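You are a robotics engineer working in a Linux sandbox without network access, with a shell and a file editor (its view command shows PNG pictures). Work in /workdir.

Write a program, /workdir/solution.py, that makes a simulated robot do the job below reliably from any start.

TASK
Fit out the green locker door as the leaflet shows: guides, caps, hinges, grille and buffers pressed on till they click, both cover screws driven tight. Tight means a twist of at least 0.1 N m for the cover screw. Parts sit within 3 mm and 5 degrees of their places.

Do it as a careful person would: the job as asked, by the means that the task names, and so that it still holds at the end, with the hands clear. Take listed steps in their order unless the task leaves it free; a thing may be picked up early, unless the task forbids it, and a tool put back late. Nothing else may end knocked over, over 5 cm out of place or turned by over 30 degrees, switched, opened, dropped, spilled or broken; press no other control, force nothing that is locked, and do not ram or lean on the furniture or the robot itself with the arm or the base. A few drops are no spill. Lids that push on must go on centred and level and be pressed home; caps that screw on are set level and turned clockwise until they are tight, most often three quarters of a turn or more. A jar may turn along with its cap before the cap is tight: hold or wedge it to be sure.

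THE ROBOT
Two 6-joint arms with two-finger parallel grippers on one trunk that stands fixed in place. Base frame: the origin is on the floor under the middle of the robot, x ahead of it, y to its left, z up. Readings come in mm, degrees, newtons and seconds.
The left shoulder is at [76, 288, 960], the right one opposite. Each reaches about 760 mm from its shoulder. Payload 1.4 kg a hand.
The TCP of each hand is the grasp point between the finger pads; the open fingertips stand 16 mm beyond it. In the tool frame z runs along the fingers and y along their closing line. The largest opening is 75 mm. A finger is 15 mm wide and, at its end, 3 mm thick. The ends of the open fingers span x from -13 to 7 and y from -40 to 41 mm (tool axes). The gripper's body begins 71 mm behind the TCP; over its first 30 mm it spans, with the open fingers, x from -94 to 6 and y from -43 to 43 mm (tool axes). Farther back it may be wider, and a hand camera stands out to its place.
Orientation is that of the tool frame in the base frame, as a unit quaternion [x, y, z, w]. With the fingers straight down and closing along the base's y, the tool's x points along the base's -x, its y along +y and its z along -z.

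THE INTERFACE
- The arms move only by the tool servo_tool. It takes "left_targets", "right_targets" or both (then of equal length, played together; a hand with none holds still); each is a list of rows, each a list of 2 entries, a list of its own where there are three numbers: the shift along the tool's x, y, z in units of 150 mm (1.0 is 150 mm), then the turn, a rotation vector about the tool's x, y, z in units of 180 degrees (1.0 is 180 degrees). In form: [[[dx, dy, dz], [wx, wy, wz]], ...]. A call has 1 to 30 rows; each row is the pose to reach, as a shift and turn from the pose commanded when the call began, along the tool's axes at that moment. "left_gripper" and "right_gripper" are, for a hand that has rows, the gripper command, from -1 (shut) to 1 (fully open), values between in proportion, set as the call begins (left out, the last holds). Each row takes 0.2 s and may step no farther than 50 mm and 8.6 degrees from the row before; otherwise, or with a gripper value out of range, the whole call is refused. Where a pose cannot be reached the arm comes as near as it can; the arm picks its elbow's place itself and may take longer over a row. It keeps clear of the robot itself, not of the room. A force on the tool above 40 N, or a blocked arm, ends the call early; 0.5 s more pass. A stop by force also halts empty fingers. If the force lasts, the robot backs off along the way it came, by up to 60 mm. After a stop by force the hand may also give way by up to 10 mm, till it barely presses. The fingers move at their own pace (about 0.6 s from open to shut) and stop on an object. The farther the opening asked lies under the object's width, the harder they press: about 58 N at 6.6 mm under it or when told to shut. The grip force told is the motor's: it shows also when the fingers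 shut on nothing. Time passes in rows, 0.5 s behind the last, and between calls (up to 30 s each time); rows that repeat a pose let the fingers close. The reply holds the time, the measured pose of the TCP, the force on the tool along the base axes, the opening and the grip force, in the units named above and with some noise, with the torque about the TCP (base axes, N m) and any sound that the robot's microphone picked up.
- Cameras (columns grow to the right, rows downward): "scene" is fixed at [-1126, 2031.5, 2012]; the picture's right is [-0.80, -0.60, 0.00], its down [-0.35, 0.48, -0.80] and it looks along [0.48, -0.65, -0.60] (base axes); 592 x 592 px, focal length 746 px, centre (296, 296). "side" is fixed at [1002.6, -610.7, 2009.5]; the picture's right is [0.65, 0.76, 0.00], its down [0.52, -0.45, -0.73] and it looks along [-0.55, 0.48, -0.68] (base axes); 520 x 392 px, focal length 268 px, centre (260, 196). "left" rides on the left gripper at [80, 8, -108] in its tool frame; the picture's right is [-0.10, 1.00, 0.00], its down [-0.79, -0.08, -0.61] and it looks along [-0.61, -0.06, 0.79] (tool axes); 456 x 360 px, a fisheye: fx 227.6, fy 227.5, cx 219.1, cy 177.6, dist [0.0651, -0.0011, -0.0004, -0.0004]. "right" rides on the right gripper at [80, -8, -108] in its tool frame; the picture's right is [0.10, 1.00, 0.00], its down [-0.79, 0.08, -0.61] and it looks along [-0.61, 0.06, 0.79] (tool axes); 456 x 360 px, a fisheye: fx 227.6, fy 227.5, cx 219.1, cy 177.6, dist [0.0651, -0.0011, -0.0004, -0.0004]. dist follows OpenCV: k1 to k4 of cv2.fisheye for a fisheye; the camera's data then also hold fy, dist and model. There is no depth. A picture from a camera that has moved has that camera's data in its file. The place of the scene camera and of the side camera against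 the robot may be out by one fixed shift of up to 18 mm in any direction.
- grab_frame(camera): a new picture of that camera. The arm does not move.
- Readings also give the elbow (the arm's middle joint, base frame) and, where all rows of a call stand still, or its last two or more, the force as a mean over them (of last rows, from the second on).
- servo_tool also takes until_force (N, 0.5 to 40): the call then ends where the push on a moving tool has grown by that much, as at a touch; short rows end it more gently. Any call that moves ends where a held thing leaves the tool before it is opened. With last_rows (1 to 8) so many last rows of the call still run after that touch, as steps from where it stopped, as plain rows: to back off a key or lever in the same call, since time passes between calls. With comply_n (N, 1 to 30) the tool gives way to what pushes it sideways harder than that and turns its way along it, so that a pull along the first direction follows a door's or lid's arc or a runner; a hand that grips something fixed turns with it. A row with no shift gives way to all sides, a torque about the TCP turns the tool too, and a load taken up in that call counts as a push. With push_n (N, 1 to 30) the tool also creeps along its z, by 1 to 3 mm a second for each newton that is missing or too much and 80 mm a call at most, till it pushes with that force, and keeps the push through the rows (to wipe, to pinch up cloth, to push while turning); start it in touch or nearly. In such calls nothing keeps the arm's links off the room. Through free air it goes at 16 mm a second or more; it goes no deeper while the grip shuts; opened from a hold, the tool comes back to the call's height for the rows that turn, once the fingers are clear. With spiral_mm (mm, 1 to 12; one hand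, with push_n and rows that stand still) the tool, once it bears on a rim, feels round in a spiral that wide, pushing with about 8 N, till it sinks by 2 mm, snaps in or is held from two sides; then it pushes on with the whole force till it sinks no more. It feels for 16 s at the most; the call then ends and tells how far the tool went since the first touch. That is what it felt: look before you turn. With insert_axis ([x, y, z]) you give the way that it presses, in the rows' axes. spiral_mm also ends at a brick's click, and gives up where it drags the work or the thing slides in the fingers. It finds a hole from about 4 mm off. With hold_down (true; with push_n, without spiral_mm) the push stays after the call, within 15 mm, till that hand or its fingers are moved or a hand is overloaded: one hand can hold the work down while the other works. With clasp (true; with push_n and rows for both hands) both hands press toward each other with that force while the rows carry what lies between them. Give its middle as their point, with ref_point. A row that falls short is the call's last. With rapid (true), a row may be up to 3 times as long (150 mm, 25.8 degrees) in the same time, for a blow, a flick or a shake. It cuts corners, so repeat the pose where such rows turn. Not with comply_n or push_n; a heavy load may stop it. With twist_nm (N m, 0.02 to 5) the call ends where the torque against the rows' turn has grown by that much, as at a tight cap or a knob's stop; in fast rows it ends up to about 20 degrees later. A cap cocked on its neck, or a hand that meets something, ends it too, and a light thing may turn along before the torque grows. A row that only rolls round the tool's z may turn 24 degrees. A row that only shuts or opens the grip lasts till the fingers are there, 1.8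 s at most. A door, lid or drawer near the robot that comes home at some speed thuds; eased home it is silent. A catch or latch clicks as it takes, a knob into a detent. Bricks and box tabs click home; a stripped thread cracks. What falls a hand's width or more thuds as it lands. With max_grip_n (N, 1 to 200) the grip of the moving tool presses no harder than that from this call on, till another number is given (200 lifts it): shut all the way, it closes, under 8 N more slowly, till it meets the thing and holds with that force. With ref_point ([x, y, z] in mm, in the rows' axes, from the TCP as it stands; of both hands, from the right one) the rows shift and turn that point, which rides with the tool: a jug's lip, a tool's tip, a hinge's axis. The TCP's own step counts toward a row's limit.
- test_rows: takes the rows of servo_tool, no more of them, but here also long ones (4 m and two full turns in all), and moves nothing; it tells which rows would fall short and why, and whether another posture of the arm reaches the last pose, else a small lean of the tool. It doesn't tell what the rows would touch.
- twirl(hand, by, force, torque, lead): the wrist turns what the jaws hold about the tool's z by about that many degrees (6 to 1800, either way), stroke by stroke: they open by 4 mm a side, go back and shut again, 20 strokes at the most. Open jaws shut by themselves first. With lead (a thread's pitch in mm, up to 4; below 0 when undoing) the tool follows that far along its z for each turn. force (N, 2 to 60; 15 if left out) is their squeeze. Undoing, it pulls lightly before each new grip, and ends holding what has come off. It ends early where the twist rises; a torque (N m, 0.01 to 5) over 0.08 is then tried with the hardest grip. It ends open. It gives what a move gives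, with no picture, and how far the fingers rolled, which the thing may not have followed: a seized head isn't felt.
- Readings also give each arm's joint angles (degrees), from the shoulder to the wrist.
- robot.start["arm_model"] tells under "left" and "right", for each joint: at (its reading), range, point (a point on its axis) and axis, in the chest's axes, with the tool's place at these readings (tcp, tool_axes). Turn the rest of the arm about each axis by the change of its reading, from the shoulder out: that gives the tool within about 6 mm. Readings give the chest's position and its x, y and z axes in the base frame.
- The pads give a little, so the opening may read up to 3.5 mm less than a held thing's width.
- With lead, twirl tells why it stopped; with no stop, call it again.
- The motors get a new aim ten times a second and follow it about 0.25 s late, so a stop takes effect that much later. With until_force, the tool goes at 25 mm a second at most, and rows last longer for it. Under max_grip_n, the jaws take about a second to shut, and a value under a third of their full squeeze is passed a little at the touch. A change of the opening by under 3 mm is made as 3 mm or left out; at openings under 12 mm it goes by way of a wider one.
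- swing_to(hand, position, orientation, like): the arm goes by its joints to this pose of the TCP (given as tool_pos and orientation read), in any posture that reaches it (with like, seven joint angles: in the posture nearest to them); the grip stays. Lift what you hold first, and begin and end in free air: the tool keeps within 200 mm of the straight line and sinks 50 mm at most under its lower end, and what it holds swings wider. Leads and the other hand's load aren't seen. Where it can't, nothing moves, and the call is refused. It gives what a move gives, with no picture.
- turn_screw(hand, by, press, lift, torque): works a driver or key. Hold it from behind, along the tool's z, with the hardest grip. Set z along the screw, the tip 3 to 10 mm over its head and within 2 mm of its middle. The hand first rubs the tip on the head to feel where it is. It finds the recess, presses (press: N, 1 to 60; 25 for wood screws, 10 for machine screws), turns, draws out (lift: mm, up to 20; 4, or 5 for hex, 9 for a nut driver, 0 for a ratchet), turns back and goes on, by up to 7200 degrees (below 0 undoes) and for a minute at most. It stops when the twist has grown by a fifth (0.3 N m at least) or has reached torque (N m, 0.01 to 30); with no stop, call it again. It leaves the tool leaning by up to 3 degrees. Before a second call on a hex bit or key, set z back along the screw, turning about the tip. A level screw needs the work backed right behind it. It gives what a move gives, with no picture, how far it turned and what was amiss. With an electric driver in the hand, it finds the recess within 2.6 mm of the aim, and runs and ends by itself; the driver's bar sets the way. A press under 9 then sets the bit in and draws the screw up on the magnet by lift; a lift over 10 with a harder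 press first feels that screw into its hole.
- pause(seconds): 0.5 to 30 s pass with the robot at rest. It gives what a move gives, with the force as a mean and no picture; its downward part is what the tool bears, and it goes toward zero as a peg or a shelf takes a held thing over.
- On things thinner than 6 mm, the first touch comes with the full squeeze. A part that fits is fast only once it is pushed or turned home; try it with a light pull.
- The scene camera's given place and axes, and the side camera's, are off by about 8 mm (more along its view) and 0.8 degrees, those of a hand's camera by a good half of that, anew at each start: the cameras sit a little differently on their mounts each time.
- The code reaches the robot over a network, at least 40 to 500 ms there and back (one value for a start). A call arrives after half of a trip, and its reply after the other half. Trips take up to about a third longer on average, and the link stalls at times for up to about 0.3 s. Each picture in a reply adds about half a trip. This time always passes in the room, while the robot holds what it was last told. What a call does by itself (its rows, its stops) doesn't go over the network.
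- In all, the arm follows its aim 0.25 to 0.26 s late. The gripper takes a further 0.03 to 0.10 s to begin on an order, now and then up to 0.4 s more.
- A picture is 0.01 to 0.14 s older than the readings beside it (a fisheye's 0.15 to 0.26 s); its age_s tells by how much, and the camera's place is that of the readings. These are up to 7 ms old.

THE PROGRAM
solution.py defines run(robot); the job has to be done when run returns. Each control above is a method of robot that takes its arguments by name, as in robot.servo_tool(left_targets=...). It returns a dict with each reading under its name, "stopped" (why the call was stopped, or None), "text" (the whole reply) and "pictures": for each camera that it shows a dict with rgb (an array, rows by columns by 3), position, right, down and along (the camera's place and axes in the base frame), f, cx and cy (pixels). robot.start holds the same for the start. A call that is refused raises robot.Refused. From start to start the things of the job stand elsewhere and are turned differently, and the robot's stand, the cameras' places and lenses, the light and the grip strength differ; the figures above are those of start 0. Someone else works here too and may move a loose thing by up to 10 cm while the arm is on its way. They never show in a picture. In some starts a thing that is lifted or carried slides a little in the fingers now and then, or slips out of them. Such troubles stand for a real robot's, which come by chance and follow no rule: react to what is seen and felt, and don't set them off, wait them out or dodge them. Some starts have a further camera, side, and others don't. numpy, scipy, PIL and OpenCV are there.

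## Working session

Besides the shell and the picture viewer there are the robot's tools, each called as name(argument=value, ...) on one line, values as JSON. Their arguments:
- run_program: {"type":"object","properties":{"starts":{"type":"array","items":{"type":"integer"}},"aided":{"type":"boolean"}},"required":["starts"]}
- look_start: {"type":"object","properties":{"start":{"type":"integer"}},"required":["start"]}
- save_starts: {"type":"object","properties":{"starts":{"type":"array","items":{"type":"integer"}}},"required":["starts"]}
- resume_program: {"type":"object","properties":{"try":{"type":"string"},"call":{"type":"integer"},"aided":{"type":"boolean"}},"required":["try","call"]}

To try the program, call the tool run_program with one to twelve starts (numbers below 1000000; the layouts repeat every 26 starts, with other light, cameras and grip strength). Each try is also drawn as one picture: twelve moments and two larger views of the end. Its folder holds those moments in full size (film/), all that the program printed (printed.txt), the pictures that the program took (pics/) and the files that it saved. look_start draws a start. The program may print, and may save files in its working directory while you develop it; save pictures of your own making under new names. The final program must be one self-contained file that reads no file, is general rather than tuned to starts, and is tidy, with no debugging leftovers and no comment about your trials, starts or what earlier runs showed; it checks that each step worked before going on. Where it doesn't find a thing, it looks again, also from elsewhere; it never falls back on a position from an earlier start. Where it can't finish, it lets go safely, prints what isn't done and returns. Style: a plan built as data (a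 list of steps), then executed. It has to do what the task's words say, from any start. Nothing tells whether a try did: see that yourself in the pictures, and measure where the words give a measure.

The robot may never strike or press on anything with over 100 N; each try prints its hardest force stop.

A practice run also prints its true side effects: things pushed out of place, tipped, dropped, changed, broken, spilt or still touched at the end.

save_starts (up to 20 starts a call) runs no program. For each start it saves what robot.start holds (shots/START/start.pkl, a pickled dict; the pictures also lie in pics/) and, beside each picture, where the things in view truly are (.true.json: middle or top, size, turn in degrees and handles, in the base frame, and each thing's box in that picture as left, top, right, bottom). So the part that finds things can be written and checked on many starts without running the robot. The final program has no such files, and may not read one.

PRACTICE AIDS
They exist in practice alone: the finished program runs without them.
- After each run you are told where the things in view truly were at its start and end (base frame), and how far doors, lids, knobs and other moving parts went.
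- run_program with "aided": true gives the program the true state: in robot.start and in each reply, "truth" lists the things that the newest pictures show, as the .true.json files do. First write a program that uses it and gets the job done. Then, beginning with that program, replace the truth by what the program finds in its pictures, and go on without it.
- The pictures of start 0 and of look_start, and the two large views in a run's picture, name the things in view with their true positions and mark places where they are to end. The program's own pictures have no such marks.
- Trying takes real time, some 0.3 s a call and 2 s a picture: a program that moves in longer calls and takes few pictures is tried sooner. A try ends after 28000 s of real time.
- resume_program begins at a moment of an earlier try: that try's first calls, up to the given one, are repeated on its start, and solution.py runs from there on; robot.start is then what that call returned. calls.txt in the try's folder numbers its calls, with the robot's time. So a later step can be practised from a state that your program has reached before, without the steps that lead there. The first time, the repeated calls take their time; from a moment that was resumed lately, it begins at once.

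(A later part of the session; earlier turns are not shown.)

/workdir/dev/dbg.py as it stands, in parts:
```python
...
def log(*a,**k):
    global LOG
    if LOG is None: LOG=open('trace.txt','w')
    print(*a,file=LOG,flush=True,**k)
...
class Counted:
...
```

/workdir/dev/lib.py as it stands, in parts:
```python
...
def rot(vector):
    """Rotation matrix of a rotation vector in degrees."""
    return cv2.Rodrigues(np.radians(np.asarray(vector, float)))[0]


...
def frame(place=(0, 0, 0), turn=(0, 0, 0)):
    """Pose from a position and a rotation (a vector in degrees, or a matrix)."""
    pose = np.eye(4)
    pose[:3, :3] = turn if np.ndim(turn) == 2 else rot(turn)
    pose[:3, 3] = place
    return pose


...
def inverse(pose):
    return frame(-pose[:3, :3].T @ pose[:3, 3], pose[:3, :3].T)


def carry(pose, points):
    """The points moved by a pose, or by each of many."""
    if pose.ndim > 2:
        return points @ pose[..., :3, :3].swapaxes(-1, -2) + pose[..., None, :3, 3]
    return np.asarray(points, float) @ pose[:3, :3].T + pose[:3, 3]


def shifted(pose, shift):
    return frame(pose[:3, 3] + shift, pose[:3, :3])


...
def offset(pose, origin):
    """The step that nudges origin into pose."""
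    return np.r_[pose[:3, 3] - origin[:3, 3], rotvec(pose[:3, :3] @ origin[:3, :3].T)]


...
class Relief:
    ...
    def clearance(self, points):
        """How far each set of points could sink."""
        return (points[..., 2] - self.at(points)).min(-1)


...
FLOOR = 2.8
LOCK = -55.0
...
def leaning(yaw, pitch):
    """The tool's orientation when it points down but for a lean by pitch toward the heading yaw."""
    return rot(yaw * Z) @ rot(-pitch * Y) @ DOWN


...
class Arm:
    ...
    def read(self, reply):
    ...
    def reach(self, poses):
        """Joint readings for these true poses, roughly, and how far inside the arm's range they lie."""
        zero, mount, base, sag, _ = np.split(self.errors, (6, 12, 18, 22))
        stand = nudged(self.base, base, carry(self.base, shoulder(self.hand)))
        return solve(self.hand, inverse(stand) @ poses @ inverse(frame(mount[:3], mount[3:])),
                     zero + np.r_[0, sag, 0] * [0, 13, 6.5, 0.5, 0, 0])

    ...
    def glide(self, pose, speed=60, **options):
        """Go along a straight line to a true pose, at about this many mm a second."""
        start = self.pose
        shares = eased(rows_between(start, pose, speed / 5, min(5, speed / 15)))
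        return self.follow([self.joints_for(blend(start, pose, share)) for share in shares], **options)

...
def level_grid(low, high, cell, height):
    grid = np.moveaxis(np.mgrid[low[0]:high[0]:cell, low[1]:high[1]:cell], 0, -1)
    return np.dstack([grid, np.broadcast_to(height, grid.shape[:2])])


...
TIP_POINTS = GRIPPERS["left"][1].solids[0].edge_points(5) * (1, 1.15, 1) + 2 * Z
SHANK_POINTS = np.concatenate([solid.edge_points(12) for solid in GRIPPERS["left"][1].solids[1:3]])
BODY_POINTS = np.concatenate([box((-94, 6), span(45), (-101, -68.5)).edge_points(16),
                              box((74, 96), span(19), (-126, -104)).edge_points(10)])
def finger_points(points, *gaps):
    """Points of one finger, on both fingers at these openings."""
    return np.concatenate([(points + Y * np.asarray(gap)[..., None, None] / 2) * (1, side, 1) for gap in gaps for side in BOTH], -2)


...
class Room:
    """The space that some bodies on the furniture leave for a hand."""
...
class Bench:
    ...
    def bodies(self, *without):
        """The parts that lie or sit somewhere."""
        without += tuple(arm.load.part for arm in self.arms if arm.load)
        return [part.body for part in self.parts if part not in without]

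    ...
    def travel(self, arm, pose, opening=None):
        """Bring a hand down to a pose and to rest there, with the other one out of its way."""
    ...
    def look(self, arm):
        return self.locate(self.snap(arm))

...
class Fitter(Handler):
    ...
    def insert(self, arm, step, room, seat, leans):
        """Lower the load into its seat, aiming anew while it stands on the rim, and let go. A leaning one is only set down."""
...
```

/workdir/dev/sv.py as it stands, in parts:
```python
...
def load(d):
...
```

```bash
cd /workdir; cat src/40_kinematics.py; cat dev/t.sh dev/m.py dev/ed.py dev/build.py dev/c1.py dev/rs.py dev/pl.py dev/fp.py; ls dev
```

```text
# ---------------------------------------------------------------- arm kinematics

JOINT_POINTS = np.array([[60, 0, 0], [80, 0, 0], [80, 0, 264], [325, 0, 324], [325, 0, 250], [325, 0, 250.0]])
JOINT_AXES = np.array([Z, Y, Y, Y, X, Z])
JOINT_LOW = np.array([-148, -88, -88, -178, -88, -118.0])
JOINT_HIGH = np.array([148, 118, 85, -2, 88, 118.0])
UPPER_ARM, FOREARM, WRIST = 264.0, np.hypot(245, 60), 74.0
DOWN = np.diag([-1.0, 1, -1])


def shoulder(hand):
    return np.array([0, 300.0 * SIDE[hand], 960])


def joint_angles(hand, reading):
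    """The six joint angles of the model, from the seven that are read."""
    q, s = reading[f"{hand}_joint angles"], SIDE[hand]
    return np.array([-s * q[0], q[1], q[3] - 90, q[4] - 90, s * (q[5] - 90), s * q[6]])


def forward(hand, joints):
    """The tool's pose in the base frame, with a point on each joint's axis and its direction."""
    pose, points, axes = frame(shoulder(hand)), [], []
    for point, axis, angle in zip(JOINT_POINTS, JOINT_AXES, joints):
        points.append(carry(pose, point))
        axes.append(pose[:3, :3] @ axis)
        turn = rot(axis * angle)
        pose = pose @ frame(point - turn @ point, turn)
    return pose @ frame((281, 0, 83.7), DOWN), np.array(points), np.array(axes)


def solve(hand, poses, zero=0.0):
    """Joint angles for one or many tool poses, and how far inside the arm's range they lie (below 0: outside)."""
    turn = poses[..., :3, :3] @ DOWN
    wrist = poses[..., :3, 3] + poses[..., :3, :3] @ [-44, 0, -166.3] - shoulder(hand) - 60 * X
    heading = np.arctan2(wrist[..., 1], wrist[..., 0])
    c, s = np.cos(heading)[..., None], np.sin(heading)[..., None]
    ahead, aside = c * turn[..., 0, :] + s * turn[..., 1, :], c * turn[..., 1, :] - s * turn[..., 0, :]
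    pitch = np.arctan2(ahead[..., 2], turn[..., 2, 2])
    out = np.hypot(wrist[..., 0], wrist[..., 1]) - 20 + WRIST * np.sin(pitch)
    up = wrist[..., 2] + WRIST * np.cos(pitch)
    cosine = (out ** 2 + up ** 2 - UPPER_ARM ** 2 - FOREARM ** 2) / (2 * UPPER_ARM * FOREARM)
    bend = np.arccos(np.clip(cosine, -1, 1))
    lift = np.arctan2(out, up) - np.arctan2(FOREARM * np.sin(bend), UPPER_ARM + FOREARM * np.cos(bend))
    elbow = bend - np.arctan2(245, 60)
    joints = np.degrees(np.stack([heading, lift, elbow, pitch - lift - elbow, np.arcsin(np.clip(-aside[..., 2], -1, 1)),
                                  np.arctan2(aside[..., 0], aside[..., 1])], -1)) - zero
    stretch = (UPPER_ARM + FOREARM - np.hypot(out, up)) / 2
    return joints, np.minimum(np.minimum(joints - JOINT_LOW, JOINT_HIGH - joints).min(-1), stretch)


def jacobian(tool, points, axes):
    return np.r_[np.radians(np.cross(axes, tool[:3, 3] - points)).T, axes.T]


def gravity_torques(tool, points, axes):
    """Rough torques (N m) of the arm's own weight at its joints."""
    masses = ((points[2], 1.2, 1), ((points[2] + points[3]) / 2, 1.0, 2), (points[3], 0.5, 2), (points[4], 0.5, 3),
              (carry(tool, (-44, 0, -110)), 1.0, 5))
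    return sum(9.81e-3 * mass * (np.cross(place - points, -Z) * axes).sum(1) * (np.arange(6) <= link)
               for place, mass, link in masses)


def leaning(yaw, pitch):
    """The tool's orientation when it points down but for a lean by pitch toward the heading yaw."""
    return rot(yaw * Z) @ rot(-pitch * Y) @ DOWN
# t.sh RUNDIR FROM TO : the steps' log without the routine lines
sed -n "/^# ${2:-0} /,/^# ${3:-end} /p" /workdir/runs/$1*/trace.txt | grep -v -E -e "^ *[0-9.]+ [lr] [0-9]+ \{(.gripper.: -?[0-9.]+)?\} .*[0-9] +$" -e '   way [0-9]+ 0$' -e '      rough' ${X:+-e "$X"} | sed -e 's/  */ /g' -e 's/\[ /[/g' -e "s/'//g" -e 's/stopped in row [0-9]* ([a-z]* hand): //' -e 's/; the commanded pose is now.* the [a-z]* tool went/ went/' -e 's/ Mz [-0-9.]* gap \([0-9.]*\) [0-9.]*/ g\1/' -e 's/np.float64//g' -e 's/push_n: //' -e 's/ call [0-9]*$//' | uniq | awk '/^ pic/{printf " p%s",$2;next}{printf "\n%s",substr($0,1,'${W:-150}')}'
import sys,glob,cv2
from mont import mont
d=glob.glob('/workdir/runs/'+sys.argv[1]+'*')[0];fs=sorted(glob.glob(d+'/o/*.png'))
ks=[]
for a in sys.argv[2:]:
    if '-' in a: x,y=map(int,a.split('-'));ks+=range(x,y+1)
    elif a.isdigit(): ks.append(int(a))
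    else: ks+=[int(f.split('/')[-1][:3]) for f in fs if a in f.split('/')[-1]]
ims=[]
for k in ks:
    for f in fs:
        if int(f.split('/')[-1][:3])==k:
            im=cv2.imread(f);s=260/max(im.shape[:2]);ims.append(cv2.resize(im,None,fx=s,fy=s,interpolation=cv2.INTER_AREA))
mont(ims,'/workdir/v/a.png',min(5,len(ims)),1)
def sub(p,*pairs):
    p='/workdir/src/'+p if not p.startswith('/') else p
    s=open(p).read()
    for a,b in zip(pairs[::2],pairs[1::2]):
        assert s.count(a)==1,(p,s.count(a),a)
        s=s.replace(a,b)
    open(p,'w').write(s)
def between(p,a,b,new):
    p='/workdir/src/'+p
    s=open(p).read();i=s.index(a);j=s.index(b,i) if b else len(s)
    open(p,'w').write(s[:i]+new+s[j:])
import glob,sys,re
def build(final=False):
    text=''.join(open(f).read() for f in sorted(glob.glob('/workdir/src/[0-9]*.py')))
    if final: text=''.join(l for l in text.splitlines(True) if '#DBG' not in l)
    return text
if __name__=='__main__':
    open('/workdir/dev/lib.py','w').write(build())
    if 'dbg' in sys.argv: open('/workdir/solution.py','w').write(build())
    if 'final' in sys.argv: open('/workdir/solution.py','w').write(build(True))
import sys; sys.path.insert(0,'/workdir/dev')
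import lib,dbg,pickle,glob
from lib import *
for r,k in zip(sys.argv[1::2],sys.argv[2::2]):
    f,k,n=pickle.load(open(glob.glob('/workdir/runs/%s*/state%02d.pkl'%(r,int(k)))[0],'rb'))
    part,R=f.choose(PLAN[k]);c,h,tool=R.best_pick(part.pose);G=R.grips;w=G.widths[h%len(G.poses)];room=R.room
    print(r,c,dbg.describe(R,h,tool),'part',part.centre,rotvec(part.pose),part.level,'tool',tool[:3,3],'z',tool[:3,2],'y',tool[:3,1])
    op=room.opening(tool,w);print(' open',op,'tips',room.for_tips(tool,op),'rest',room.for_rest(tool,op))
    for nm,P in(('tips',finger_points(TIP_POINTS,op)),('shank',finger_points(SHANK_POINTS,op)),('body',BODY_POINTS)):
        Q=carry(tool,P);d=Q[:,2]-room.grown if 0 else Q[:,2]-room.exact.grown(10).at(Q);i=d.argmin();print(' ',nm,d[i],P[i],Q[i])
    for p in f.parts:
        if np.linalg.norm(p.centre-part.centre)<130: print('   ',p.kind.name,p.centre)
# rebuild survey views of a dev run from its first state pickle and its pictures
from lib import *
import pickle,glob,dbg,sys,json
from PIL import Image
def rebuild(run):
    d=glob.glob('/workdir/runs/'+run+'*')[0];f,k,n=pickle.load(open(sorted(glob.glob(d+'/state*.pkl'))[0],'rb'));V=[]
    for a in f.arms:
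        fs=sorted(glob.glob(d+'/pics/*_%s.png'%a.hand));fs=[x for x in fs if not x.split('/')[-1].startswith('000')]
        m=len(a.sightings);gaps=[v[3] for v in FIRST_VIEWS[:m-12]+DOOR_VIEWS+BOARD_VIEWS]
        for s,p,g in zip(a.sightings,fs,gaps):
            v=View(a,{'rgb':np.array(Image.open(p).convert('RGB'))});v.pose=s[2];v.gap=g;V.append(v)
    return f,V
if __name__=='__main__':
    from shape import overlay
    from mont import mont
    ims=[]
    for r in sys.argv[1:]:
        f,V=rebuild(r);L=f.parts[0];print(r,len(V),L.pose[:3,3],rotvec(L.pose))
        for v in (V[7],V[8],V[len(V)//2+7],V[len(V)//2+8]):
            ims.append(overlay(v.lens,v.image(1),[(m,inverse(v.camera)@T) for m,T in [L.body]+FURNITURE],(np.zeros(2),np.array([456,360.])),1,[0,1,2],gamma=1))
    mont(ims,'/workdir/v/a.png',4,0.75)
from sv import *
import sys,time
def desc(arms,R,hold,tool):
    G=len(R.grips.poses);g=hold%G
    return '%s p%d pad%d pitch%d sl%d'%(arms[hold//G].hand[0],R.grips.pinches[g],g//72%6,np.degrees(np.arctan2(tool[2,0]*-1,-tool[2,2])),np.degrees(np.arcsin(tool[2,1])))
for s in sys.argv[1:]:
    A,V,T=load(s);P=[Part(KINDS[n],p) for n,p,_,_ in pickle.load(open(f'/tmp/fp{s}.pkl','rb'))]
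    E=[Evidence(v,FURNITURE) for v in V if not setattr(v.arm,'cast',np.array([0,-.06,4.8],np.float32))];P.append(find_leaflet(E));del E
    print('==',s,inverse(A[0].base)[:3,3].round());legs=0
    for st in PLAN:
        t=time.time();best=None
        for p in [p for p in P if p.kind.name==st.name and not p.fitted]:
            R=Routes(p.kind,st.goals(),A,Room([q.body for q in P if q is not p]));b=R.best_pick(p.pose)
            if best is None or b[0]<best[0][0]: best=b,p,R
        if best is None: print(st.name,'absent');continue
        (c,hold,tool),p,R=best;out=[]
        for k in range(6):
            if np.isinf(c): out.append('NO ROUTE seat%.1f at %s'%(R.ends.costs.min(initial=99),p.centre.round()));t1=time.time();g=rough_grips(p,A,R.room);out.append('rough %.0fs '%(time.time()-t1)+(' '.join('%.1f p%d r%d gap%d'%(c,np.degrees(np.arcsin(-T[2,0])),np.degrees(np.arcsin(T[2,1])),gap) for c,a,T,gap in g[:1])));break
            out.append(desc(A,R,hold,tool));pose,goal=R.best_place(hold);legs+=1
            out[-1]+='>%d'%np.degrees(np.arctan2(-(pose@R.grips.poses[hold%len(R.grips.poses)])[2,0],-(pose@R.grips.poses[hold%len(R.grips.poses)])[2,2]))
            if goal is not None: out[-1]+=' goal%d'%goal;break
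            out[-1]+=' @%d,%d'%tuple(pose[:2,3]);_,hold,tool=R.best_pick(rested(p.kind,pose));c=c if np.isfinite(_) else _
        print('%-11s %.1f %.0fs'%(st.name,c,time.time()-t),' | '.join(out),flush=True)
        p.pose,p.fitted=st.seat,True
    print('legs',legs)
from sv import *
import sys,time,os
for s in sys.argv[1:]:
    A,V,T=load(s)
    for a in A: a.cast=np.array([0,-.06,4.8],np.float32)
    dbg.LOG=open(f'/tmp/fp{s}.log','w')
    t=time.time();E=[Evidence(v,FURNITURE) for v in V];L=find_leaflet(E);[e.add(L.body) for e in E];dbg.log('leaflet',L.pose[:3,3],rotvec(L.pose));P=find_parts(E,NAMES[1:]);dt=time.time()-t
    pickle.dump([(p.kind.name,p.pose,p.score,p.merit) for p in P],open(f'/tmp/fp{s}.pkl','wb'))
    miss=list(NAMES[1:]);[miss.remove(p.kind.name) for p in P]
    msg=[]
    for t in T:
        c=[p for p in P if p.kind.name.split()[-1] in t[0].split()[-1]]
        if not c: continue
        p=min(c,key=lambda p:np.linalg.norm(p.centre-t[1]));m=carry(p.pose,p.kind.model.middle)
        d=np.linalg.norm(m-t[1]);tilt=angle_between(p.pose[:3,2],Z)
        if d>4 or abs(tilt-t[3])>12: msg.append('%s true %s tilt %d got %s tilt %d m%.2f'%(p.kind.name,t[1],t[3],m.round(),tilt,p.merit))
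    print(s,'%.0fs'%dt,'missing',miss,'loose',[p.kind.name for p in P if not p.level],'minmerit %.2f'%min(p.merit for p in P),*msg,sep=' | ',flush=True)
    sheet(V,P,f'../v/fp{s}.png')
__pycache__
ba0.pkl
ba0.py
base0.py
build.py
c1.py
cam.py
d1.py
dbg.py
ed.py
exp.py
f1.py
f2.py
f3.py
fit_hand.py
fit_hand2.py
fp.py
g1.py
hand0.pkl
j1.py
j2.py
kin.py
l1.pkl
l1.py
l2.py
l3.py
l4.py
l5.py
l6.py
last.sh
lib.py
m.py
mont.py
o1.py
o2.py
o3.py
o4.py
o5.py
o6.py
o7.py
pl.py
plot.py
ps.py
q1.py
q2.py
r6.py
refine.py
rs.py
s1.py
s2.py
s3.py
s4.py
s5.py
s6.py
s7.py
scene6.pkl
sf.py
shape.json
shape.py
sv.py
t.sh
x1.py
```

```bash
cd /workdir; X='look|eased|height' W=140 sh dev/t.sh 025_start15 13 17 | cut -c1-150 | head -150
```

```text
# 13 fit grille call 62 real 285 cpu 161
 fetch 0.9 [69.5 -330.8 7.9] r p0 pad3 pitch39 sl0
 recheck False 32/-0.06/0.63 [0. 0.3 -0. -0. 0. -0.3] 64/0.33/1.05 p1
 MISHAP the grille does not lie as it did
 grille [66. -336. 10.] True 1052/1.04/1.76 t0 1059/1.04/1.77 t0 596/0.96/1.42 t179 594/0.96/1.40 t179
found grille [66. -336. 10.] 1052/1.04/1.76 True
 fetch 0.9 [65.7 -336.1 9.7] r p0 pad3 pitch40 sl0
 recheck True 173/0.48/1.71 [-1. 1.3 -0.2 -0. 0. 0.1] p2
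 deliver 0 [76. 0. 2.8]
 inhand False 97/0.08/1.45 [1.3 0.9 -0.5 1.6 -0.7 -1.2] 111/0.15/1.64 [1. 4. -1.5 1.7 -0.7 -1.4] p3
 228.4 r 10 {5.0} [76.6 -7.7 33.4] F [-5.4 -0.1 7.1] g34.7 
 231.0 r 8 {25.0} [75. -5.4 29. ] F [-4.2 -7.2 26. ] g34.7 
 232.7 r 4 {1.0} [77.3 -7.6 34.5] F [-10.2 -2.1 4.3] g34.7 
 inhand False 85/0.07/1.26 [0.1 -0.3 -0.3 -2.2 -0.4 0. ] 95/0.13/1.39 [-0.3 1.6 -1.3 -2.6 -0.3 0.2] p4
 247.0 r 10 {5.0} [75.7 -9.2 32.7] F [-9.1 -2.1 7.3] g34.7 
 249.4 r 8 {25.0} [73.1 -8. 26.9] F [-3.5 -3.8 26.2] g34.7 
 251.1 r 4 {1.0} [76.5 -10. 34.3] F [-9.1 -1.4 5. ] g34.7 
 inhand False 94/0.04/1.45 [-0.4 -0.4 -0.4 -0.3 0.3 0.5] 106/0.11/1.62 [-1. 2.5 -1.4 -0.2 1.1 0.5] p5
 264.1 r 10 {5.0} [74.9 -8.7 31.7] F [6.3 -2.7 7.3] g34.7 
 266.5 r 8 {25.0} [71.2 -7.8 23. ] F [-0.6 -8.8 25.6] g34.7 heard: snap
 268.2 r 4 {1.0} [74.7 -8. 29.5] F [-12.4 -6.1 2.5] g34.7 
 inspect True True 138/0.26/1.80 [-0.3 0.5 0.7 -0.1 -0.3 0.6] 155/0.17/2.13 [-0.1 -2.5 2.3 -0.3 -0.4 0.6] p6
# 14 fit hinge call 125 real 374 cpu 167
 fetch 0.4 [-11.6 -244.8 12.1] r p0 pad2 pitch39 sl0
 recheck True 194/1.34/1.39 [-1.5 -0.1 -0.1 -0. -0. 0.2] 79/0.88/0.64 82/1.18/0.49 139/1.17/0.76 p7
 deliver 0 [75.7 108. 2.8]
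 inhand False 119/0.54/1.09 [0.7 0.2 -0.6 0.3 -1.9 -0.4] 108/0.50/0.96 [2.9 0.5 -1.1 0.8 -8.3 -1.6] p8
 313.9 r 10 {5.0} [89.8 109.1 25.5] F [-10.5 -8.7 7.4] g57.0 
 316.3 r 8 {22.0} [91.7 108.3 20.4] F [-11. -7.4 23.7] g57.0 
 318.8 r 8 {30.0} [91.9 106.8 15.9] F [-12.5 -7.1 29.2] g57.0 
 320.4 r 4 {1.0} [92.3 109.4 24.8] F [1.3 2.6 2.3] g57.0 
 inspect True False 127/0.98/0.96 [0.6 0. 0.5 0.4 1.5 0.2] 146/1.09/1.19 [0.8 0.2 1.5 0. 2.6 -1.1] p9
 MISHAP no fingertip reaches the hinge
 fetch 0.7 [87.2 108.1 14.5] l p0 pad2 pitch30 sl0
 recheck True 161/1.25/1.04 [-0.4 0.5 1. -0.8 -0.3 -2.2] 45/0.80/0.13 67/1.03/0.41 130/1.12/0.57 p10
 deliver 0 [75.7 108. 2.8]
 inhand False 121/0.52/0.94 [1.2 -0.1 -0.6 0.9 -3.7 0.6] 140/0.51/1.20 [-1.2 -0.1 1.4 0.8 -6.2 1.1] p11
 373.8 l 10 {5.0} [90.8 108.8 24.7] F [3.4 -1.8 9. ] g56.8 
 376.2 l 8 {22.0} [90.9 108.8 20.9] F [-12.8 5.5 21.8] g56.8 heard: snap
 377.9 l 4 {1.0} [90.9 108.9 24.3] F [-13.8 7. 0.4] g56.8 
 inspect True True 159/1.19/1.06 [-0.3 0.7 0.1 -0.7 -0.7 -0. ] 172/1.24/1.00 [-1.4 1. 3.1 0.1 1.8 0.4] p12
# 15 fit hinge call 189 real 445 cpu 171
 fetch 2.3 [11.5 391.2 7.7] l p0 pad2 pitch0 sl5
 recheck True 51/0.34/1.51 [-0.2 -0.1 0.3 1. 0.6 -0.1] -29/-1.93/0.69 -7/-0.93/0.91 8/-0.44/0.85 p13
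 407.0 l 1 {} [8.8 401. 31.2] F [-1.3 -1.7 15.3] g69.7 the force on the tool passed its limit at 40 N (the readings are from after the 
 MISHAP the force on the tool passed its limit at 40 N (the readings are from after the stop); the commanded pose is now the measured one
 fetch 2.2 [11.3 391.2 8.1] l p0 pad2 pitch1 sl-5
 recheck True 31/-0.16/0.98 [0.2 0. 0.6 -0.6 1.3 -2.6] -55/-1.82/0.34 -15/-0.63/0.50 -60/-1.00/0.19 p14
 435.7 l 4 {gripper: -1.0} [18.3 396.8 31.5] F [6.1 2.3 13.2] g60.5 the force on the tool passed its limit at 40 N (the readings are from af
 MISHAP the force on the tool passed its limit at 40 N (the readings are from after the stop); the commanded pose is now the measured one
 fetch 2.1 [11.4 391.2 8.6] l p0 pad2 pitch-14 sl-3
 recheck True 43/-0.08/1.22 [0.1 -0.7 0.7 0.7 -0.6 0.5] -43/-1.46/0.21 -11/-0.58/0.51 -35/-0.76/0.28 p15
 460.4 l 3 {gripper: 0.97} [34.5 404.5 22.4] F [2.5 2.4 5.3] g73.6 the force on the tool passed its limit at 40 N (the readings are from aft
 MISHAP the force on the tool passed its limit at 40 N (the readings are from after the stop); the commanded pose is now the measured one
 hinge [-15. 381. 13.] True -25/-0.53/0.47 t114 -37/-0.58/0.58 t155 -80/-0.71/0.40 t71 -93/-0.66/0.39 t22 -215/-0.99/0.48 t30 -283/-1.01/0.2
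 hinge [-17. 381. 28.] False -34/-0.58/0.59 t155 -34/-0.58/0.59 t155 -83/-0.62/0.38 t7 -89/-0.65/0.40 t22 -207/-0.99/0.53 t30 -280/-1.01/0.2
 hinge [-17. 381. 28.] False -31/-0.57/0.60 t154 -31/-0.57/0.60 t154 -80/-0.71/0.41 t71 -100/-0.67/0.36 t22 -206/-0.99/0.53 t30 -279/-1.01/0
 hinge [-27. 378. 9.] False 239/0.62/1.21 t7 239/0.62/1.21 t7 230/0.43/1.29 t10 -133/-0.80/0.44 t173 -172/-0.75/0.20 t177 -190/-1.49/0.18 t7
 hinge [-21. 381. 28.] False -41/-0.56/0.53 t155 -41/-0.56/0.53 t155 -72/-0.62/0.46 t22 -93/-0.61/0.35 t8 -235/-0.97/0.46 t31 -338/-1.00/0.1
found hinge [-27. 378. 9.] 239/0.62/1.21 False
 fetch inf [-26.9 377.8 9.3] 
 rough [(0.5), (0.5), (0.5)]
 recheck True 48/0.34/1.38 [0.7 -0.3 0. -1.1 2.3 -1.6] p16
 MISHAP the fingers missed the hinge
 hinge [-24. 368. 28.] False -51/-0.67/0.55 t18 -51/-0.67/0.55 t18 -54/-0.56/0.39 t156 -62/-0.48/0.26 t10 -102/-0.79/0.53 t22 -191/-0.90/0.2
 hinge [53. 377. 29.] False 49/-0.30/0.69 t161 49/-0.30/0.69 t161 39/-0.46/0.71 t129 2/-0.44/0.45 t13 -38/-0.77/0.49 t24 -59/-0.85/0.34 t155
 hinge [-23. 376. 8.] False 164/0.58/1.08 t2 164/0.58/1.08 t2 23/-0.33/0.64 t1 -42/-0.67/0.61 t172 -45/-0.65/0.60 t173 -131/-1.75/0.32 t3
 hinge [54. 377. 28.] False 47/-0.29/0.66 t160 47/-0.29/0.66 t160 37/-0.47/0.70 t129 4/-0.44/0.46 t13 -34/-0.77/0.51 t24 -58/-0.85/0.34 t155
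found hinge [-23. 376. 8.] 164/0.58/1.08 False
 fetch inf [-23.5 375.5 8.1] 
 rough [(0.5), (0.5), (0.6)]
 recheck True 44/0.22/1.53 [1.9 0.8 0.8 0.7 -1.3 0.2] p17
 645.5 l 4 {1.5} [-22.9 383.3 31.3] F [-1.4 -0.2 7.2] g61.9 
 MISHAP the fingers missed the hinge
 hinge [-124. 370. 8.] False 35/0.15/0.47 t77 35/0.15/0.47 t77 13/-0.23/0.37 t151 8/-0.01/0.27 t104 -30/-0.80/0.22 t68 -38/-1.12/0.21 t108
 hinge [-19. 384. 27.] False -26/-0.52/0.42 t148 -26/-0.52/0.42 t148 -57/-0.44/0.11 t75 -114/-0.82/0.47 t27 -204/-1.15/0.15 t30 -250/-0.96/0
 hinge [59. 380. 25.] False 36/-0.26/0.54 t160 36/-0.26/0.54 t160 3/-0.43/0.47 t14 -18/-0.41/0.27 t77 -53/-0.81/0.40 t19 -74/-0.86/0.24 t157
 hinge [-14. 390. 11.] False 82/-0.21/0.99 t4 82/-0.21/0.99 t4 5/-0.40/0.50 t157 -37/-0.72/0.74 t174 -39/-0.80/0.70 t172 -149/-0.97/0.28 t5
 hinge [70. 373. 18.] False 59/-0.38/0.86 t73 59/-0.38/0.86 t73 28/-0.32/0.52 t159 0/-0.44/0.37 t100 -11/-0.57/0.39 t104 -44/-0.79/0.27 t74
 hinge [52. 379. 27.] False 25/-0.33/0.51 t159 25/-0.33/0.51 t159 -12/-0.41/0.24 t80 -15/-0.48/0.38 t15 -38/-0.82/0.56 t17 -89/-0.87/0.24 t1
 hinge [75. 373. 15.] False 63/0.09/0.78 t52 63/0.09/0.78 t52 58/-0.39/0.93 t129 47/-0.36/0.69 t74 -1/-0.52/0.47 t45 -50/-1.31/0.40 t126
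 hinge [-17. 385. 27.] False -54/-0.57/0.44 t160 -54/-0.57/0.44 t160 -54/-0.46/0.16 t79 -96/-0.83/0.61 t20 -164/-0.90/0.17 t18 -258/-0.95/0.
 hinge [-15. 390. 11.] True 77/-0.39/0.88 t0 19/-0.58/0.75 t2 -35/-0.46/0.26 t82 -96/-0.81/0.63 t178 -198/-0.95/0.30 t3 -207/-1.01/0.17 t173
 hinge [54. 369. 27.] False -5/-0.59/0.56 t17 -5/-0.59/0.56 t17 -9/-0.42/0.34 t156 -29/-0.47/0.23 t83 -74/-0.88/0.53 t20 -150/-0.93/0.21 t15
 hinge [44. 372. 25.] False -9/-0.71/0.63 t19 -9/-0.71/0.63 t19 -13/-0.47/0.36 t159 -23/-0.36/0.20 t78 -149/-1.01/0.29 t21 -159/-0.96/0.18 t
 hinge [69. 372. 21.] False 56/-0.57/0.78 t74 56/-0.57/0.78 t74 -9/-0.48/0.39 t155 -14/-0.60/0.44 t98 -19/-0.56/0.35 t106 -96/-0.92/0.23 t74
 hinge [227. 25. 8.] False 59/0.48/0.43 t104 59/0.48/0.43 t104 46/0.47/0.37 t114 44/0.24/0.55 t71 39/0.45/0.16 t157 5/0.17/0.08 t75
 hinge [234. 108. 11.] False 58/0.45/0.46 t103 58/0.45/0.46 t103 57/0.37/0.58 t75 53/0.61/0.47 t104 53/0.54/0.44 t143 20/0.33/0.36 t81
 hinge [235. 118. -4.] True 69/0.30/0.77 t74 69/0.29/0.74 t77 68/0.52/0.36 t95 64/0.62/0.48 t104 59/0.51/0.35 t161 22/0.38/0.23 t77
 hinge [234. 120. -5.] False 53/0.55/0.53 t121 53/0.55/0.53 t121 50/0.29/0.77 t66 49/0.47/0.45 t152 44/0.45/0.34 t113 11/0.24/0.27 t71
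 hinge [251. 205. -3.] True 90/0.41/0.88 t133 82/0.45/0.80 t130 81/0.48/0.64 t166 72/0.44/0.69 t60 53/-0.08/1.10 t49 26/0.31/0.56 t129
 hinge [248. 207. -1.] True 90/0.37/0.94 t146 87/0.48/0.69 t171 73/0.47/0.69 t150 65/0.33/0.66 t13 56/0.50/0.51 t7 22/0.41/0.15 t165
found hinge [248. 207. -1.] 90/0.37/0.94 True
 fetch inf [248. 207.1 -1.1] l p0 pad2 pitch46 sl0
 rough [(1.5), (1.8), (2.2)]
 recheck True 22/-0.01/0.52 [2.4 -0.4 0.4 -0. 0. 1.2] p18
 MISHAP the fingers missed the hinge
 hinge [279. 187. -4.] True 11/0.17/0.50 t74 6/-0.39/0.39 t76 2/-0.86/0.25 t3 0/0.00/0.00 t76 0/0.00/0.00 t103 0/0.00/0.00 t103
 hinge [257. 89. 9.] False 42/0.55/1.04 t99 42/0.55/1.04 t99 38/0.56/0.95 t80 25/0.48/0.43 t77 9/0.42/0.10 t162 0/-0.58/0.00 t99
found hinge [257. 89. 9.] 42/0.55/1.04 False
 fetch inf [256.7 89.3 9.2] 
 rough []
# FAILED no hand can take the hinge
# 16 fit stiffener call 378 real 858 cpu 373
 fetch 0.1 [-162. 4.6 5. ] r p0 pad1 pitch10 sl0
 recheck True 555/1.74/1.52 [-0.4 -1. -0.1 0. -0. 0. ] 371/1.31/0.75 p19
 deliver 0 [22. 0. 2.8]
 inhand False 426/1.41/0.83 [-0.1 -0.4 -0.1 -0.1 0.6 0. ] 425/1.41/0.81 [-0.3 -0.7 -0.6 -0.6 0.5 0.2] p20
 968.4 r 10 {5.0} [22. -0.6 37.6] F [-7.3 -3.4 6.1] g25.8 
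 970.0 r 4 {1.0} [22.2 -0.7 38.3] F [-12.6 -5.6 2.8] g25.8 
 inhand False 438/1.43/0.89 [-0.1 -0.6 -0.1 -0.3 0. 0.1] 329/1.22/0.32 [0. -1.1 4.2 7.4 4.7 -3.4] p21
 981.4 r 10 {5.0} [22.8 -1.7 37.2] F [-10.1 -4.6 6.4] g25.8 
 983.0 r 4 {1.0} [22.9 -1.7 37.5] F [4.1 1.1 4.5] g25.8 
 inhand False 441/1.45/0.88 [0. -0.5 -0. 0.1 -0.2 0. ] 383/1.40/0.53 [0.1 -3.6 1.1 9.2 3.1 -2.7] p22
 994.0 r 10 {5.0} [21.5 -1.1 36.9] F [7. 3.1 6.7] g25.8 
1011.6 r 10 {8.0, spiral_mm: 8} [23.6 1.9 23.8] F [-12.7 -6.5 1.4] g25.8 it sank and bears again, or is held from two sides went since the f
1013.2 r 4 {1.0} [23.6 1.9 23.6] F [0.7 0.2 4.3] g25.8 
 inspect True False 410/1.48/0.77 [0.8 0.1 0. -0. 0.1 -0. ] 399/1.48/0.74 [0.8 3. -0.1 -0.6 0.6 -0. ] p23
# 17 fit push cap call 423 real 928 cpu 378
```

```bash
cd /workdir/dev; python c1.py 025_start12 4; sed -n '/^# 4 /,/^# 5 /p' ../runs/025_start12/trace.txt | head -40 | cut -c1-160
```

```text
025_start12 1.2941774749662727 l p1 pad3 pitch-35 sl0 part [-113.2  261.4    8. ] [ 15.8 119.2 119.1] True tool [-109.3  275.9   18.6] z [-0.1 -0.6 -0.8] y [-1.   0.3 -0. ]
 open 42.0 tips [np.float64(1.7400385144164616), np.float64(1.7400385144164616)] rest 4.417918268099903
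  tips 1.7400391397754795 [-5.5 23.8 16.7] [-133.5  277.2    1.7]
  shank 3.3101735333900493 [-51.  -23.3 -37.2] [-70.4 330.7  19.8]
  body 4.403797123519986 [-94.   15.  -68.5] [-93.4 392.1  20.8]
    rod guide [-23.9 261.9   8.4]
    rod guide [-113.2  261.4    8. ]
# 4 fit rod guide call 227 real 433 cpu 127
 fetch 1.3 [-113.2  261.4    8. ] l p1 pad3 pitch-35 sl0
   way 5 0
 399.5 l 24 {'gripper': 0.12} [-67.9 187.5  83.2] F [ 7.7 -0.3 -0.9] Mz -0.06 gap 42.0 0.1  
 404.0 l 20 {'gripper': 0.12} [-110.2  272.7   47.3] F [-0.7 -1.2  1.8] Mz -0.03 gap 42.0 0.0  
   look [ 0.7 -0.4  0.6 -0.1 -0.3 -0.1] ok 0.69
  recheck True 92/1.79/2.16 [ 0.1 -0.   0.1  0.  -0.  -0. ] 59/1.28/1.10
   pic 19 call 230
 406.1 l 6 {} [-110.5  274.6   26.3] F [-2.2 -2.1  6.9] Mz 0.21 gap 42.0 0.1  
 406.9 l 1 {} [-110.4  275.    26. ] F [-6.5 -3.3 10.2] Mz 0.2 gap 42.0 0.1  
 407.7 l 1 {} [-110.4  275.1   26.2] F [-5.3 -1.2 14.3] Mz 0.36 gap 41.8 0.1  
 408.4 l 1 {} [-110.1  275.4   26.1] F [-6.  -1.3 18.2] Mz 0.32 gap 41.8 0.2  
 409.2 l 1 {} [-110.3  275.2   27.2] F [-5.3  0.  25.4] Mz 0.51 gap 41.6 0.0  
 410.1 l 2 {} [-111.8  274.7   25.1] F [-7.3  1.1 31.2] Mz 0.71 gap 41.4 0.0  
 410.9 l 1 {} [-111.5  274.8   26. ] F [-8.4  2.3 36.3] Mz 0.97 gap 41.2 0.0  
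 411.8 l 1 {} [-110.6  274.6   33.5] F [-0.6  1.7 13.4] Mz 0.31 gap 41.8 0.0 stopped in row 1 (left hand): the force on the tool passed its limit at 44 N (the r
  MISHAP stopped in row 1 (left hand): the force on the tool passed its limit at 44 N (the readings are from after the stop); the commanded pose is now the meas
 412.8 l 2 {} [-112.2  274.1   36.2] F [ 4.7  3.  -4.1] Mz 0.04 gap 42.0 0.1  
 fetch 1.3 [-113.2  261.4    8. ] l p1 pad3 pitch-35 sl0
 413.6 l 1 {} [-112.1  274.1   40.1] F [ 5.1  2.1 -3.7] Mz 0.0 gap 42.0 0.0  
   way 1 0
 415.0 l 4 {'gripper': 0.12} [-109.8  275.6   47.3] F [ 4.7  3.6 -3.1] Mz -0.05 gap 42.0 0.0  
   look [ 0.1  0.1 -0.3  0.  -0.  -0.1] ok 0.69
  recheck True 87/1.78/1.73 [ 0.1  0.   0.   0.   0.  -0.1] 55/1.29/1.17
   pic 20 call 242
 417.1 l 6 {} [-109.6  275.4   25.6] F [-2.6 -0.4  6.8] Mz 0.15 gap 42.0 0.0  
 417.8 l 1 {} [-109.7  275.6   25.4] F [0.9 1.3 7.9] Mz 0.26 gap 41.8 0.0  
 418.6 l 1 {} [-109.8  275.2   25.3] F [-5.4 -1.  11.2] Mz 0.37 gap 41.8 0.2  
 419.4 l 1 {} [-109.6  274.7   25.3] F [-6.3  0.6 18.4] Mz 0.51 gap 41.6 0.0  
 420.1 l 1 {} [-109.5  275.1   26.6] F [-6.2  1.7 23.3] Mz 0.63 gap 41.6 0.2  
 421.1 l 2 {} [-110.7  274.7   24.9] F [-7.4  4.1 28.9] Mz 1.02 gap 41.2 0.1  
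 421.9 l 1 {} [-111.7  275.2   25.3] F [-8.8  4.5 35. ] Mz 1.21 gap 41.2 0.2  
 422.8 l 1 {} [-110.5  275.2   32.5] F [-0.6  2.5 13.5] Mz 0.36 gap 41.8 0.1 stopped in row 1 (left hand): the force on the tool passed its limit at 42 N (the r
  MISHAP stopped in row 1 (left hand): the force on the tool passed its limit at 42 N (the readings are from after the stop); the commanded pose is now the meas
 423.8 l 2 {} [-112.3  274.6   36.1] F [-0.3  0.  -2.6] Mz -0.01 gap 42.0 0.0  
 fetch 1.4 [-113.1  261.4    8.1] l p1 pad5 pitch-35 sl0
 425.6 l 6 {'gripper': 0.12} [-109.5  273.2   47.6] F [ 5.3  2.3 -2.6] Mz -0.03 gap 42.0 0.0  
   look [-0.5 -0.  -0.1  0.1  0.  -0.1] ok 0.71
  recheck True 92/1.79/2.24 [-0.1 -0.1  0.   0.   0.  -0. ] 53/1.28/1.11
   pic 21 call 253
```

```bash
cd /workdir; grep -h -o 'pitch-[0-9]* sl[-0-9]*' runs/02[345]*/trace.txt | sort | uniq -c; grep '^# [0-9]' runs/025_start12/trace.txt | head -3; ls runs/025_start12 | head -30
cat > solution.py <<'E'
import sys,os,pickle; sys.path.insert(0,'/workdir/dev')
import lib,dbg
from lib import *
def run(robot):
    f,k0,n=pickle.load(open('/workdir/runs/025_start12/state00.pkl','rb'));f.robot=R=dbg.Counted(robot,n)
    for a in f.arms: a.robot=R;a.read(robot.start)
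    arm=f.arms[0];post=np.array([LOCK,68,34.]);gap=42
    room=Room(f.bodies());other=copy.deepcopy(room.loose)
    g=level_grid(other.low,other.low+np.array(other.heights.shape),1,0);other.heights[np.linalg.norm(g[...,:2]-post[:2],axis=-1)<13]=FLOOR
    P=np.concatenate([finger_points(np.r_[TIP_POINTS,SHANK_POINTS],gap),BODY_POINTS]);out=[]
    back=lambda x: np.interp(-x,[5.5,29.3,46.5,60,60.1,94],[16.7,-11.2,-29.5,-52.5,-68.5,-68.5])
    T=[(-35,0,(x,y,back(x))) for y in(-24,-38,0,24) for x in(-15,-25,-35,-45,-55,-65,-75,-85,-94,-102) if y==-24 or x<-50 and x!=-55]
    T+=[(-35,0,(x,-38,back(x))) for x in(-35,-45,-55)]
    T+=[(0,s*35,(x,s*(21+np.interp(-z,[-14.7,11.2,29.5,52.5],[2.4,6.9,14.3,23.6])),z)) for s in(1,) for x in(0,-20) for z in(0,-12,-24,-36,-48,-60) if x==0 or z<-5]
    last=None
    for pitch,roll,p in T:
        best=[]
        for h in range(-180,180,10):
          for sg in (1,-1):
            turn=rot(h*Z)@rot(sg*roll*X)@leaning(0,pitch)
            if roll and (turn@np.array([0,p[1],0]))[2]>0: continue
            tool=frame(post-turn@np.array(p),turn)
            m=min(arm.reach(tool)[1],arm.reach(shifted(tool,30*Z))[1]);c=other.clearance(carry(tool,P))
            best.append((min(m,8)+min(c,8)*1.0-(0 if last is None else np.linalg.norm(offset(tool,last)[3:])/40),m,c,tool))
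        _,m,c,tool=max(best,key=first)
        if m<1 or c<-3: dbg.log('P skip',p,m,c);continue
        try:
            near=last is not None and np.linalg.norm(offset(tool,last)[3:])<1
            if near: arm.glide(shifted(tool,28*Z),still=3)
            else: f.travel(arm,shifted(tool,28*Z),gap);f.look(arm)
            last=tool
            arm.glide(shifted(tool,22*Z),20,still=2);f0=arm.force.copy()
            arm.glide(shifted(tool,-8*Z),12,until_force=9)
            q=carry(inverse(arm.pose),post)
            dbg.log('P',pitch,roll,np.array(p),'high %.1f'%offset(arm.pose,tool)[2],'at',q,'other %.0f'%c,arm.force,arm.gap,bool(arm.reply['stopped']))
            arm.glide(shifted(tool,30*Z),50,still=0)
        except Mishap as e: dbg.log('P mishap',e)
E
```

```text
      1 pitch-10 sl0
      1 pitch-14 sl-3
      1 pitch-20 sl0
      1 pitch-30 sl0
      1 pitch-34 sl0
      6 pitch-35 sl0
      4 pitch-39 sl0
      2 pitch-4 sl0
      2 pitch-40 sl0
      2 pitch-44 sl0
      2 pitch-9 sl0
# 0 fit lock case call 62 real 232 cpu 113
# 1 fit follower call 90 real 265 cpu 115
# 2 fit barrel call 119 real 288 cpu 117
calls.txt
film
film.png
o
pics
printed.txt
solution.py
state00.pkl
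state01.pkl
state02.pkl
state03.pkl
state04.pkl
state05.pkl
state06.pkl
state07.pkl
state08.pkl
state09.pkl
state10.pkl
state11.pkl
state12.pkl
state99.pkl
trace.txt
```

resume_program(try="025_start12", call=62)

```text
start 12: the program ran to its end; ended at 361 s after 129 calls; force stops 0; side effects: none; picture: runs/026_start12/film.png
truly, at the start (base frame, mm): lock case middle [380.0, 399.0, 757.0], turned 20.0 degrees; latch follower middle [420.0, 205.0, 766.0], turned -90.0 degrees; profile barrel middle [340.0, 193.0, 765.0], turned 94.0 degrees; dead bolt middle [527.0, 187.0, 764.0], turned 168.0 degrees; flat latch rod middle [490.0, 325.0, 766.0], turned 0.0 degrees; flat latch rod middle [490.0, 375.0, 766.0], turned 0.0 degrees; green lock cover middle [390.0, -355.0, 768.0], turned 0.0 degrees; door stiffener middle [323.0, -20.0, 760.0], turned -90.0 degrees; rod guide middle [372.0, 243.0, 760.0], turned -106.0 degrees; push cap middle [624.0, 28.0, 761.0], turned 30.0 degrees; door buffer middle [662.0, -199.0, 747.0], turned 123.0 degrees; clip-on hinge middle [398.0, -243.0, 765.0], turned -107.0 degrees; cover screw middle [268.0, -21.0, 744.0], turned -56.0 degrees; rod guide middle [463.0, 243.0, 760.0], turned -158.0 degrees; push cap middle [563.0, -255.0, 761.0], turned -168.0 degrees; door buffer middle [605.0, -262.0, 759.0], turned 85.0 degrees
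truly, at the end (base frame, mm): lock case middle [380.0, 399.0, 757.0], turned 20.0 degrees; latch follower middle [420.0, 205.0, 766.0], turned -90.0 degrees; profile barrel middle [340.0, 193.0, 765.0], turned 94.0 degrees; dead bolt middle [527.0, 187.0, 764.0], turned 168.0 degrees; flat latch rod middle [490.0, 325.0, 766.0], turned 0.0 degrees; flat latch rod middle [490.0, 375.0, 766.0], turned 0.0 degrees; green lock cover middle [390.0, -355.0, 768.0], turned 0.0 degrees; door stiffener middle [323.0, -20.0, 760.0], turned -90.0 degrees; rod guide middle [372.0, 243.0, 760.0], turned -106.0 degrees; push cap middle [624.0, 28.0, 761.0], turned 30.0 degrees; door buffer middle [662.0, -199.0, 747.0], turned 123.0 degrees; clip-on hinge middle [398.0, -243.0, 765.0], turned -107.0 degrees; cover screw middle [268.0, -21.0, 744.0], turned -56.0 degrees; rod guide middle [463.0, 243.0, 760.0], turned -158.0 degrees; push cap middle [563.0, -255.0, 761.0], turned -168.0 degrees; door buffer middle [604.0, -260.0, 759.0], turned 107.0 degrees
```

```bash
cd /workdir; grep '^P' runs/026*/trace.txt | cut -c1-130
```

```text
P -35 0 [-15.  -24.    5.6] high 2.1 at [-17.5 -22.3   6.5] other 28 [ 0.  -1.4  1.8] 42.0 True
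P -35 0 [-25.  -24.   -6.2] high 3.2 at [-28.7 -22.   -5.4] other 24 [-1.3  0.   1.7] 42.0 True
P -35 0 [-35.  -24.  -17.3] high 4.4 at [-40.4 -22.9 -17.4] other 20 [-1.2 -1.1 -0.6] 42.0 True
P -35 0 [-45.  -24.  -27.9] high 4.2 at [-48.6 -21.8 -26.7] other 17 [ 4.5 -5.  -0.6] 42.0 True
P -35 0 [-55. -24. -44.] high 9.9 at [-61.2 -24.6 -37. ] other 10 [-3.7  4.9  1.3] 42.0 True
P skip (-65, -24, np.float64(-68.5)) 25.52322585699369 -4.463956162851126
P -35 0 [-75.  -24.  -68.5] high 25.1 at [-89.2 -22.5 -47.9] other 1 [-0.7 -0.3  3.3] 42.0 True
P -35 0 [-85.  -24.  -68.5] high 20.7 at [-97.  -24.6 -51.6] other 7 [-1.  -0.6  2.6] 42.0 True
P -35 0 [-94.  -24.  -68.5] high 7.4 at [-98.4 -23.  -63.1] other 6 [ 6.5 -2.3 -0.8] 42.0 True
P -35 0 [-102.   -24.   -68.5] high -3.1 at [-100.1  -24.2  -71.7] other 5 [-6.   2.7  2.9] 42.0 True
P skip (-65, -38, np.float64(-68.5)) 14.321767195089464 -4.463956162851144
P -35 0 [-75.  -38.  -68.5] high 26.0 at [-90.7 -37.3 -48.3] other 1 [ 5.8 -5.3  2.6] 42.0 True
P -35 0 [-85.  -38.  -68.5] high 22.2 at [-97.7 -37.9 -52.1] other 7 [-2.9  2.4  1.5] 42.0 True
P -35 0 [-94.  -38.  -68.5] high 7.9 at [-99.3 -38.1 -65.2] other 4 [ 6.2 -4.4 -0.7] 42.0 True
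P -35 0 [-102.   -38.   -68.5] high 21.2 at [-114.4  -37.4  -50.9] other 10 [ 2.  -2.8  0. ] 42.0 True
P skip (-65, 0, np.float64(-68.5)) 13.231732310541418 -4.463956162851144
P -35 0 [-75.    0.  -68.5] high 13.7 at [-83.    0.1 -57.9] other 1 [-4.6  5.7  2.4] 42.0 True
P skip (-85, 0, np.float64(-68.5)) 10.741998210562429 -5.180292850885714
P -35 0 [-94.    0.  -68.5] high 7.6 at [-97.7   1.  -62.6] other 6 [-3.6  1.2  2.8] 42.0 True
P -35 0 [-102.     0.   -68.5] high -7.3 at [-97.9   0.2 -74.8] other 5 [-7.   3.4  4.5] 42.0 False
P skip (-65, 24, np.float64(-68.5)) 18.44398669387462 -4.463956162851144
P -35 0 [-75.   24.  -68.5] high 26.0 at [-89.9  24.9 -47.5] other 1 [ 6.9 -1.3  2.3] 42.0 True
P skip (-85, 24, np.float64(-68.5)) 24.6194173528543 -4.964353257307698
P -35 0 [-94.   24.  -68.5] high -1.6 at [-93.4  24.4 -71.3] other 2 [ 7.7 -4.2  2.6] 42.0 True
P -35 0 [-102.    24.   -68.5] high 11.9 at [-109.    22.8  -58.6] other 4 [ 1.   0.  -0.9] 42.0 True
P -35 0 [-35.  -38.  -17.3] high -6.9 at [-31.2 -39.6 -23.2] other 9 [-3.9  0.5  3.1] 41.8 False
P -35 0 [-45.  -38.  -27.9] high 3.6 at [-48.9 -39.  -28.2] other 13 [ 6.1  1.2 -0.2] 42.0 True
P -35 0 [-55. -38. -44.] high 10.3 at [-61.2 -38.  -37.5] other 10 [-3.7  2.2  1.5] 42.0 True
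P 0 35 [ 0. 26.  0.] high -1.1 at [-0.9 30.6 -5.8] other 19 [0.2 0.7 6.6] 41.8 False
P 0 35 [  0.   28.2 -12. ] high -0.8 at [ -0.4  34.2 -19.2] other 10 [-0.4  0.4  7. ] 41.8 False
P 0 35 [  0.   33.1 -24. ] high 2.5 at [ -0.7  39.6 -27.6] other 3 [ 0.7 -0.9 -0.9] 41.8 True
P skip (0, np.float64(37.92826086956522), -36) 30.551527960270278 -3.842732107488956
P skip (0, np.float64(42.780434782608694), -48) 30.49339573123524 -10.889464017357874
P skip (0, np.float64(44.6), -60) 30.446444097027978 -19.675628815726153
P 0 35 [-20.   28.2 -12. ] high 3.4 at [-20.7  32.5 -11.7] other 10 [ 3.4 -1.6  1.8] 41.8 True
P 0 35 [-20.   33.1 -24. ] high 2.0 at [-18.3  38.9 -28.1] other 3 [ 6.6 -2.8 -0.7] 41.8 True
P skip (-20, np.float64(37.92826086956522), -36) 62.35188408216665 -3.842732107488956
P skip (-20, np.float64(42.780434782608694), -48) 62.26589016649555 -10.889464017357874
P skip (-20, np.float64(44.6), -60) 59.69557945107039 -19.675628815726153
```

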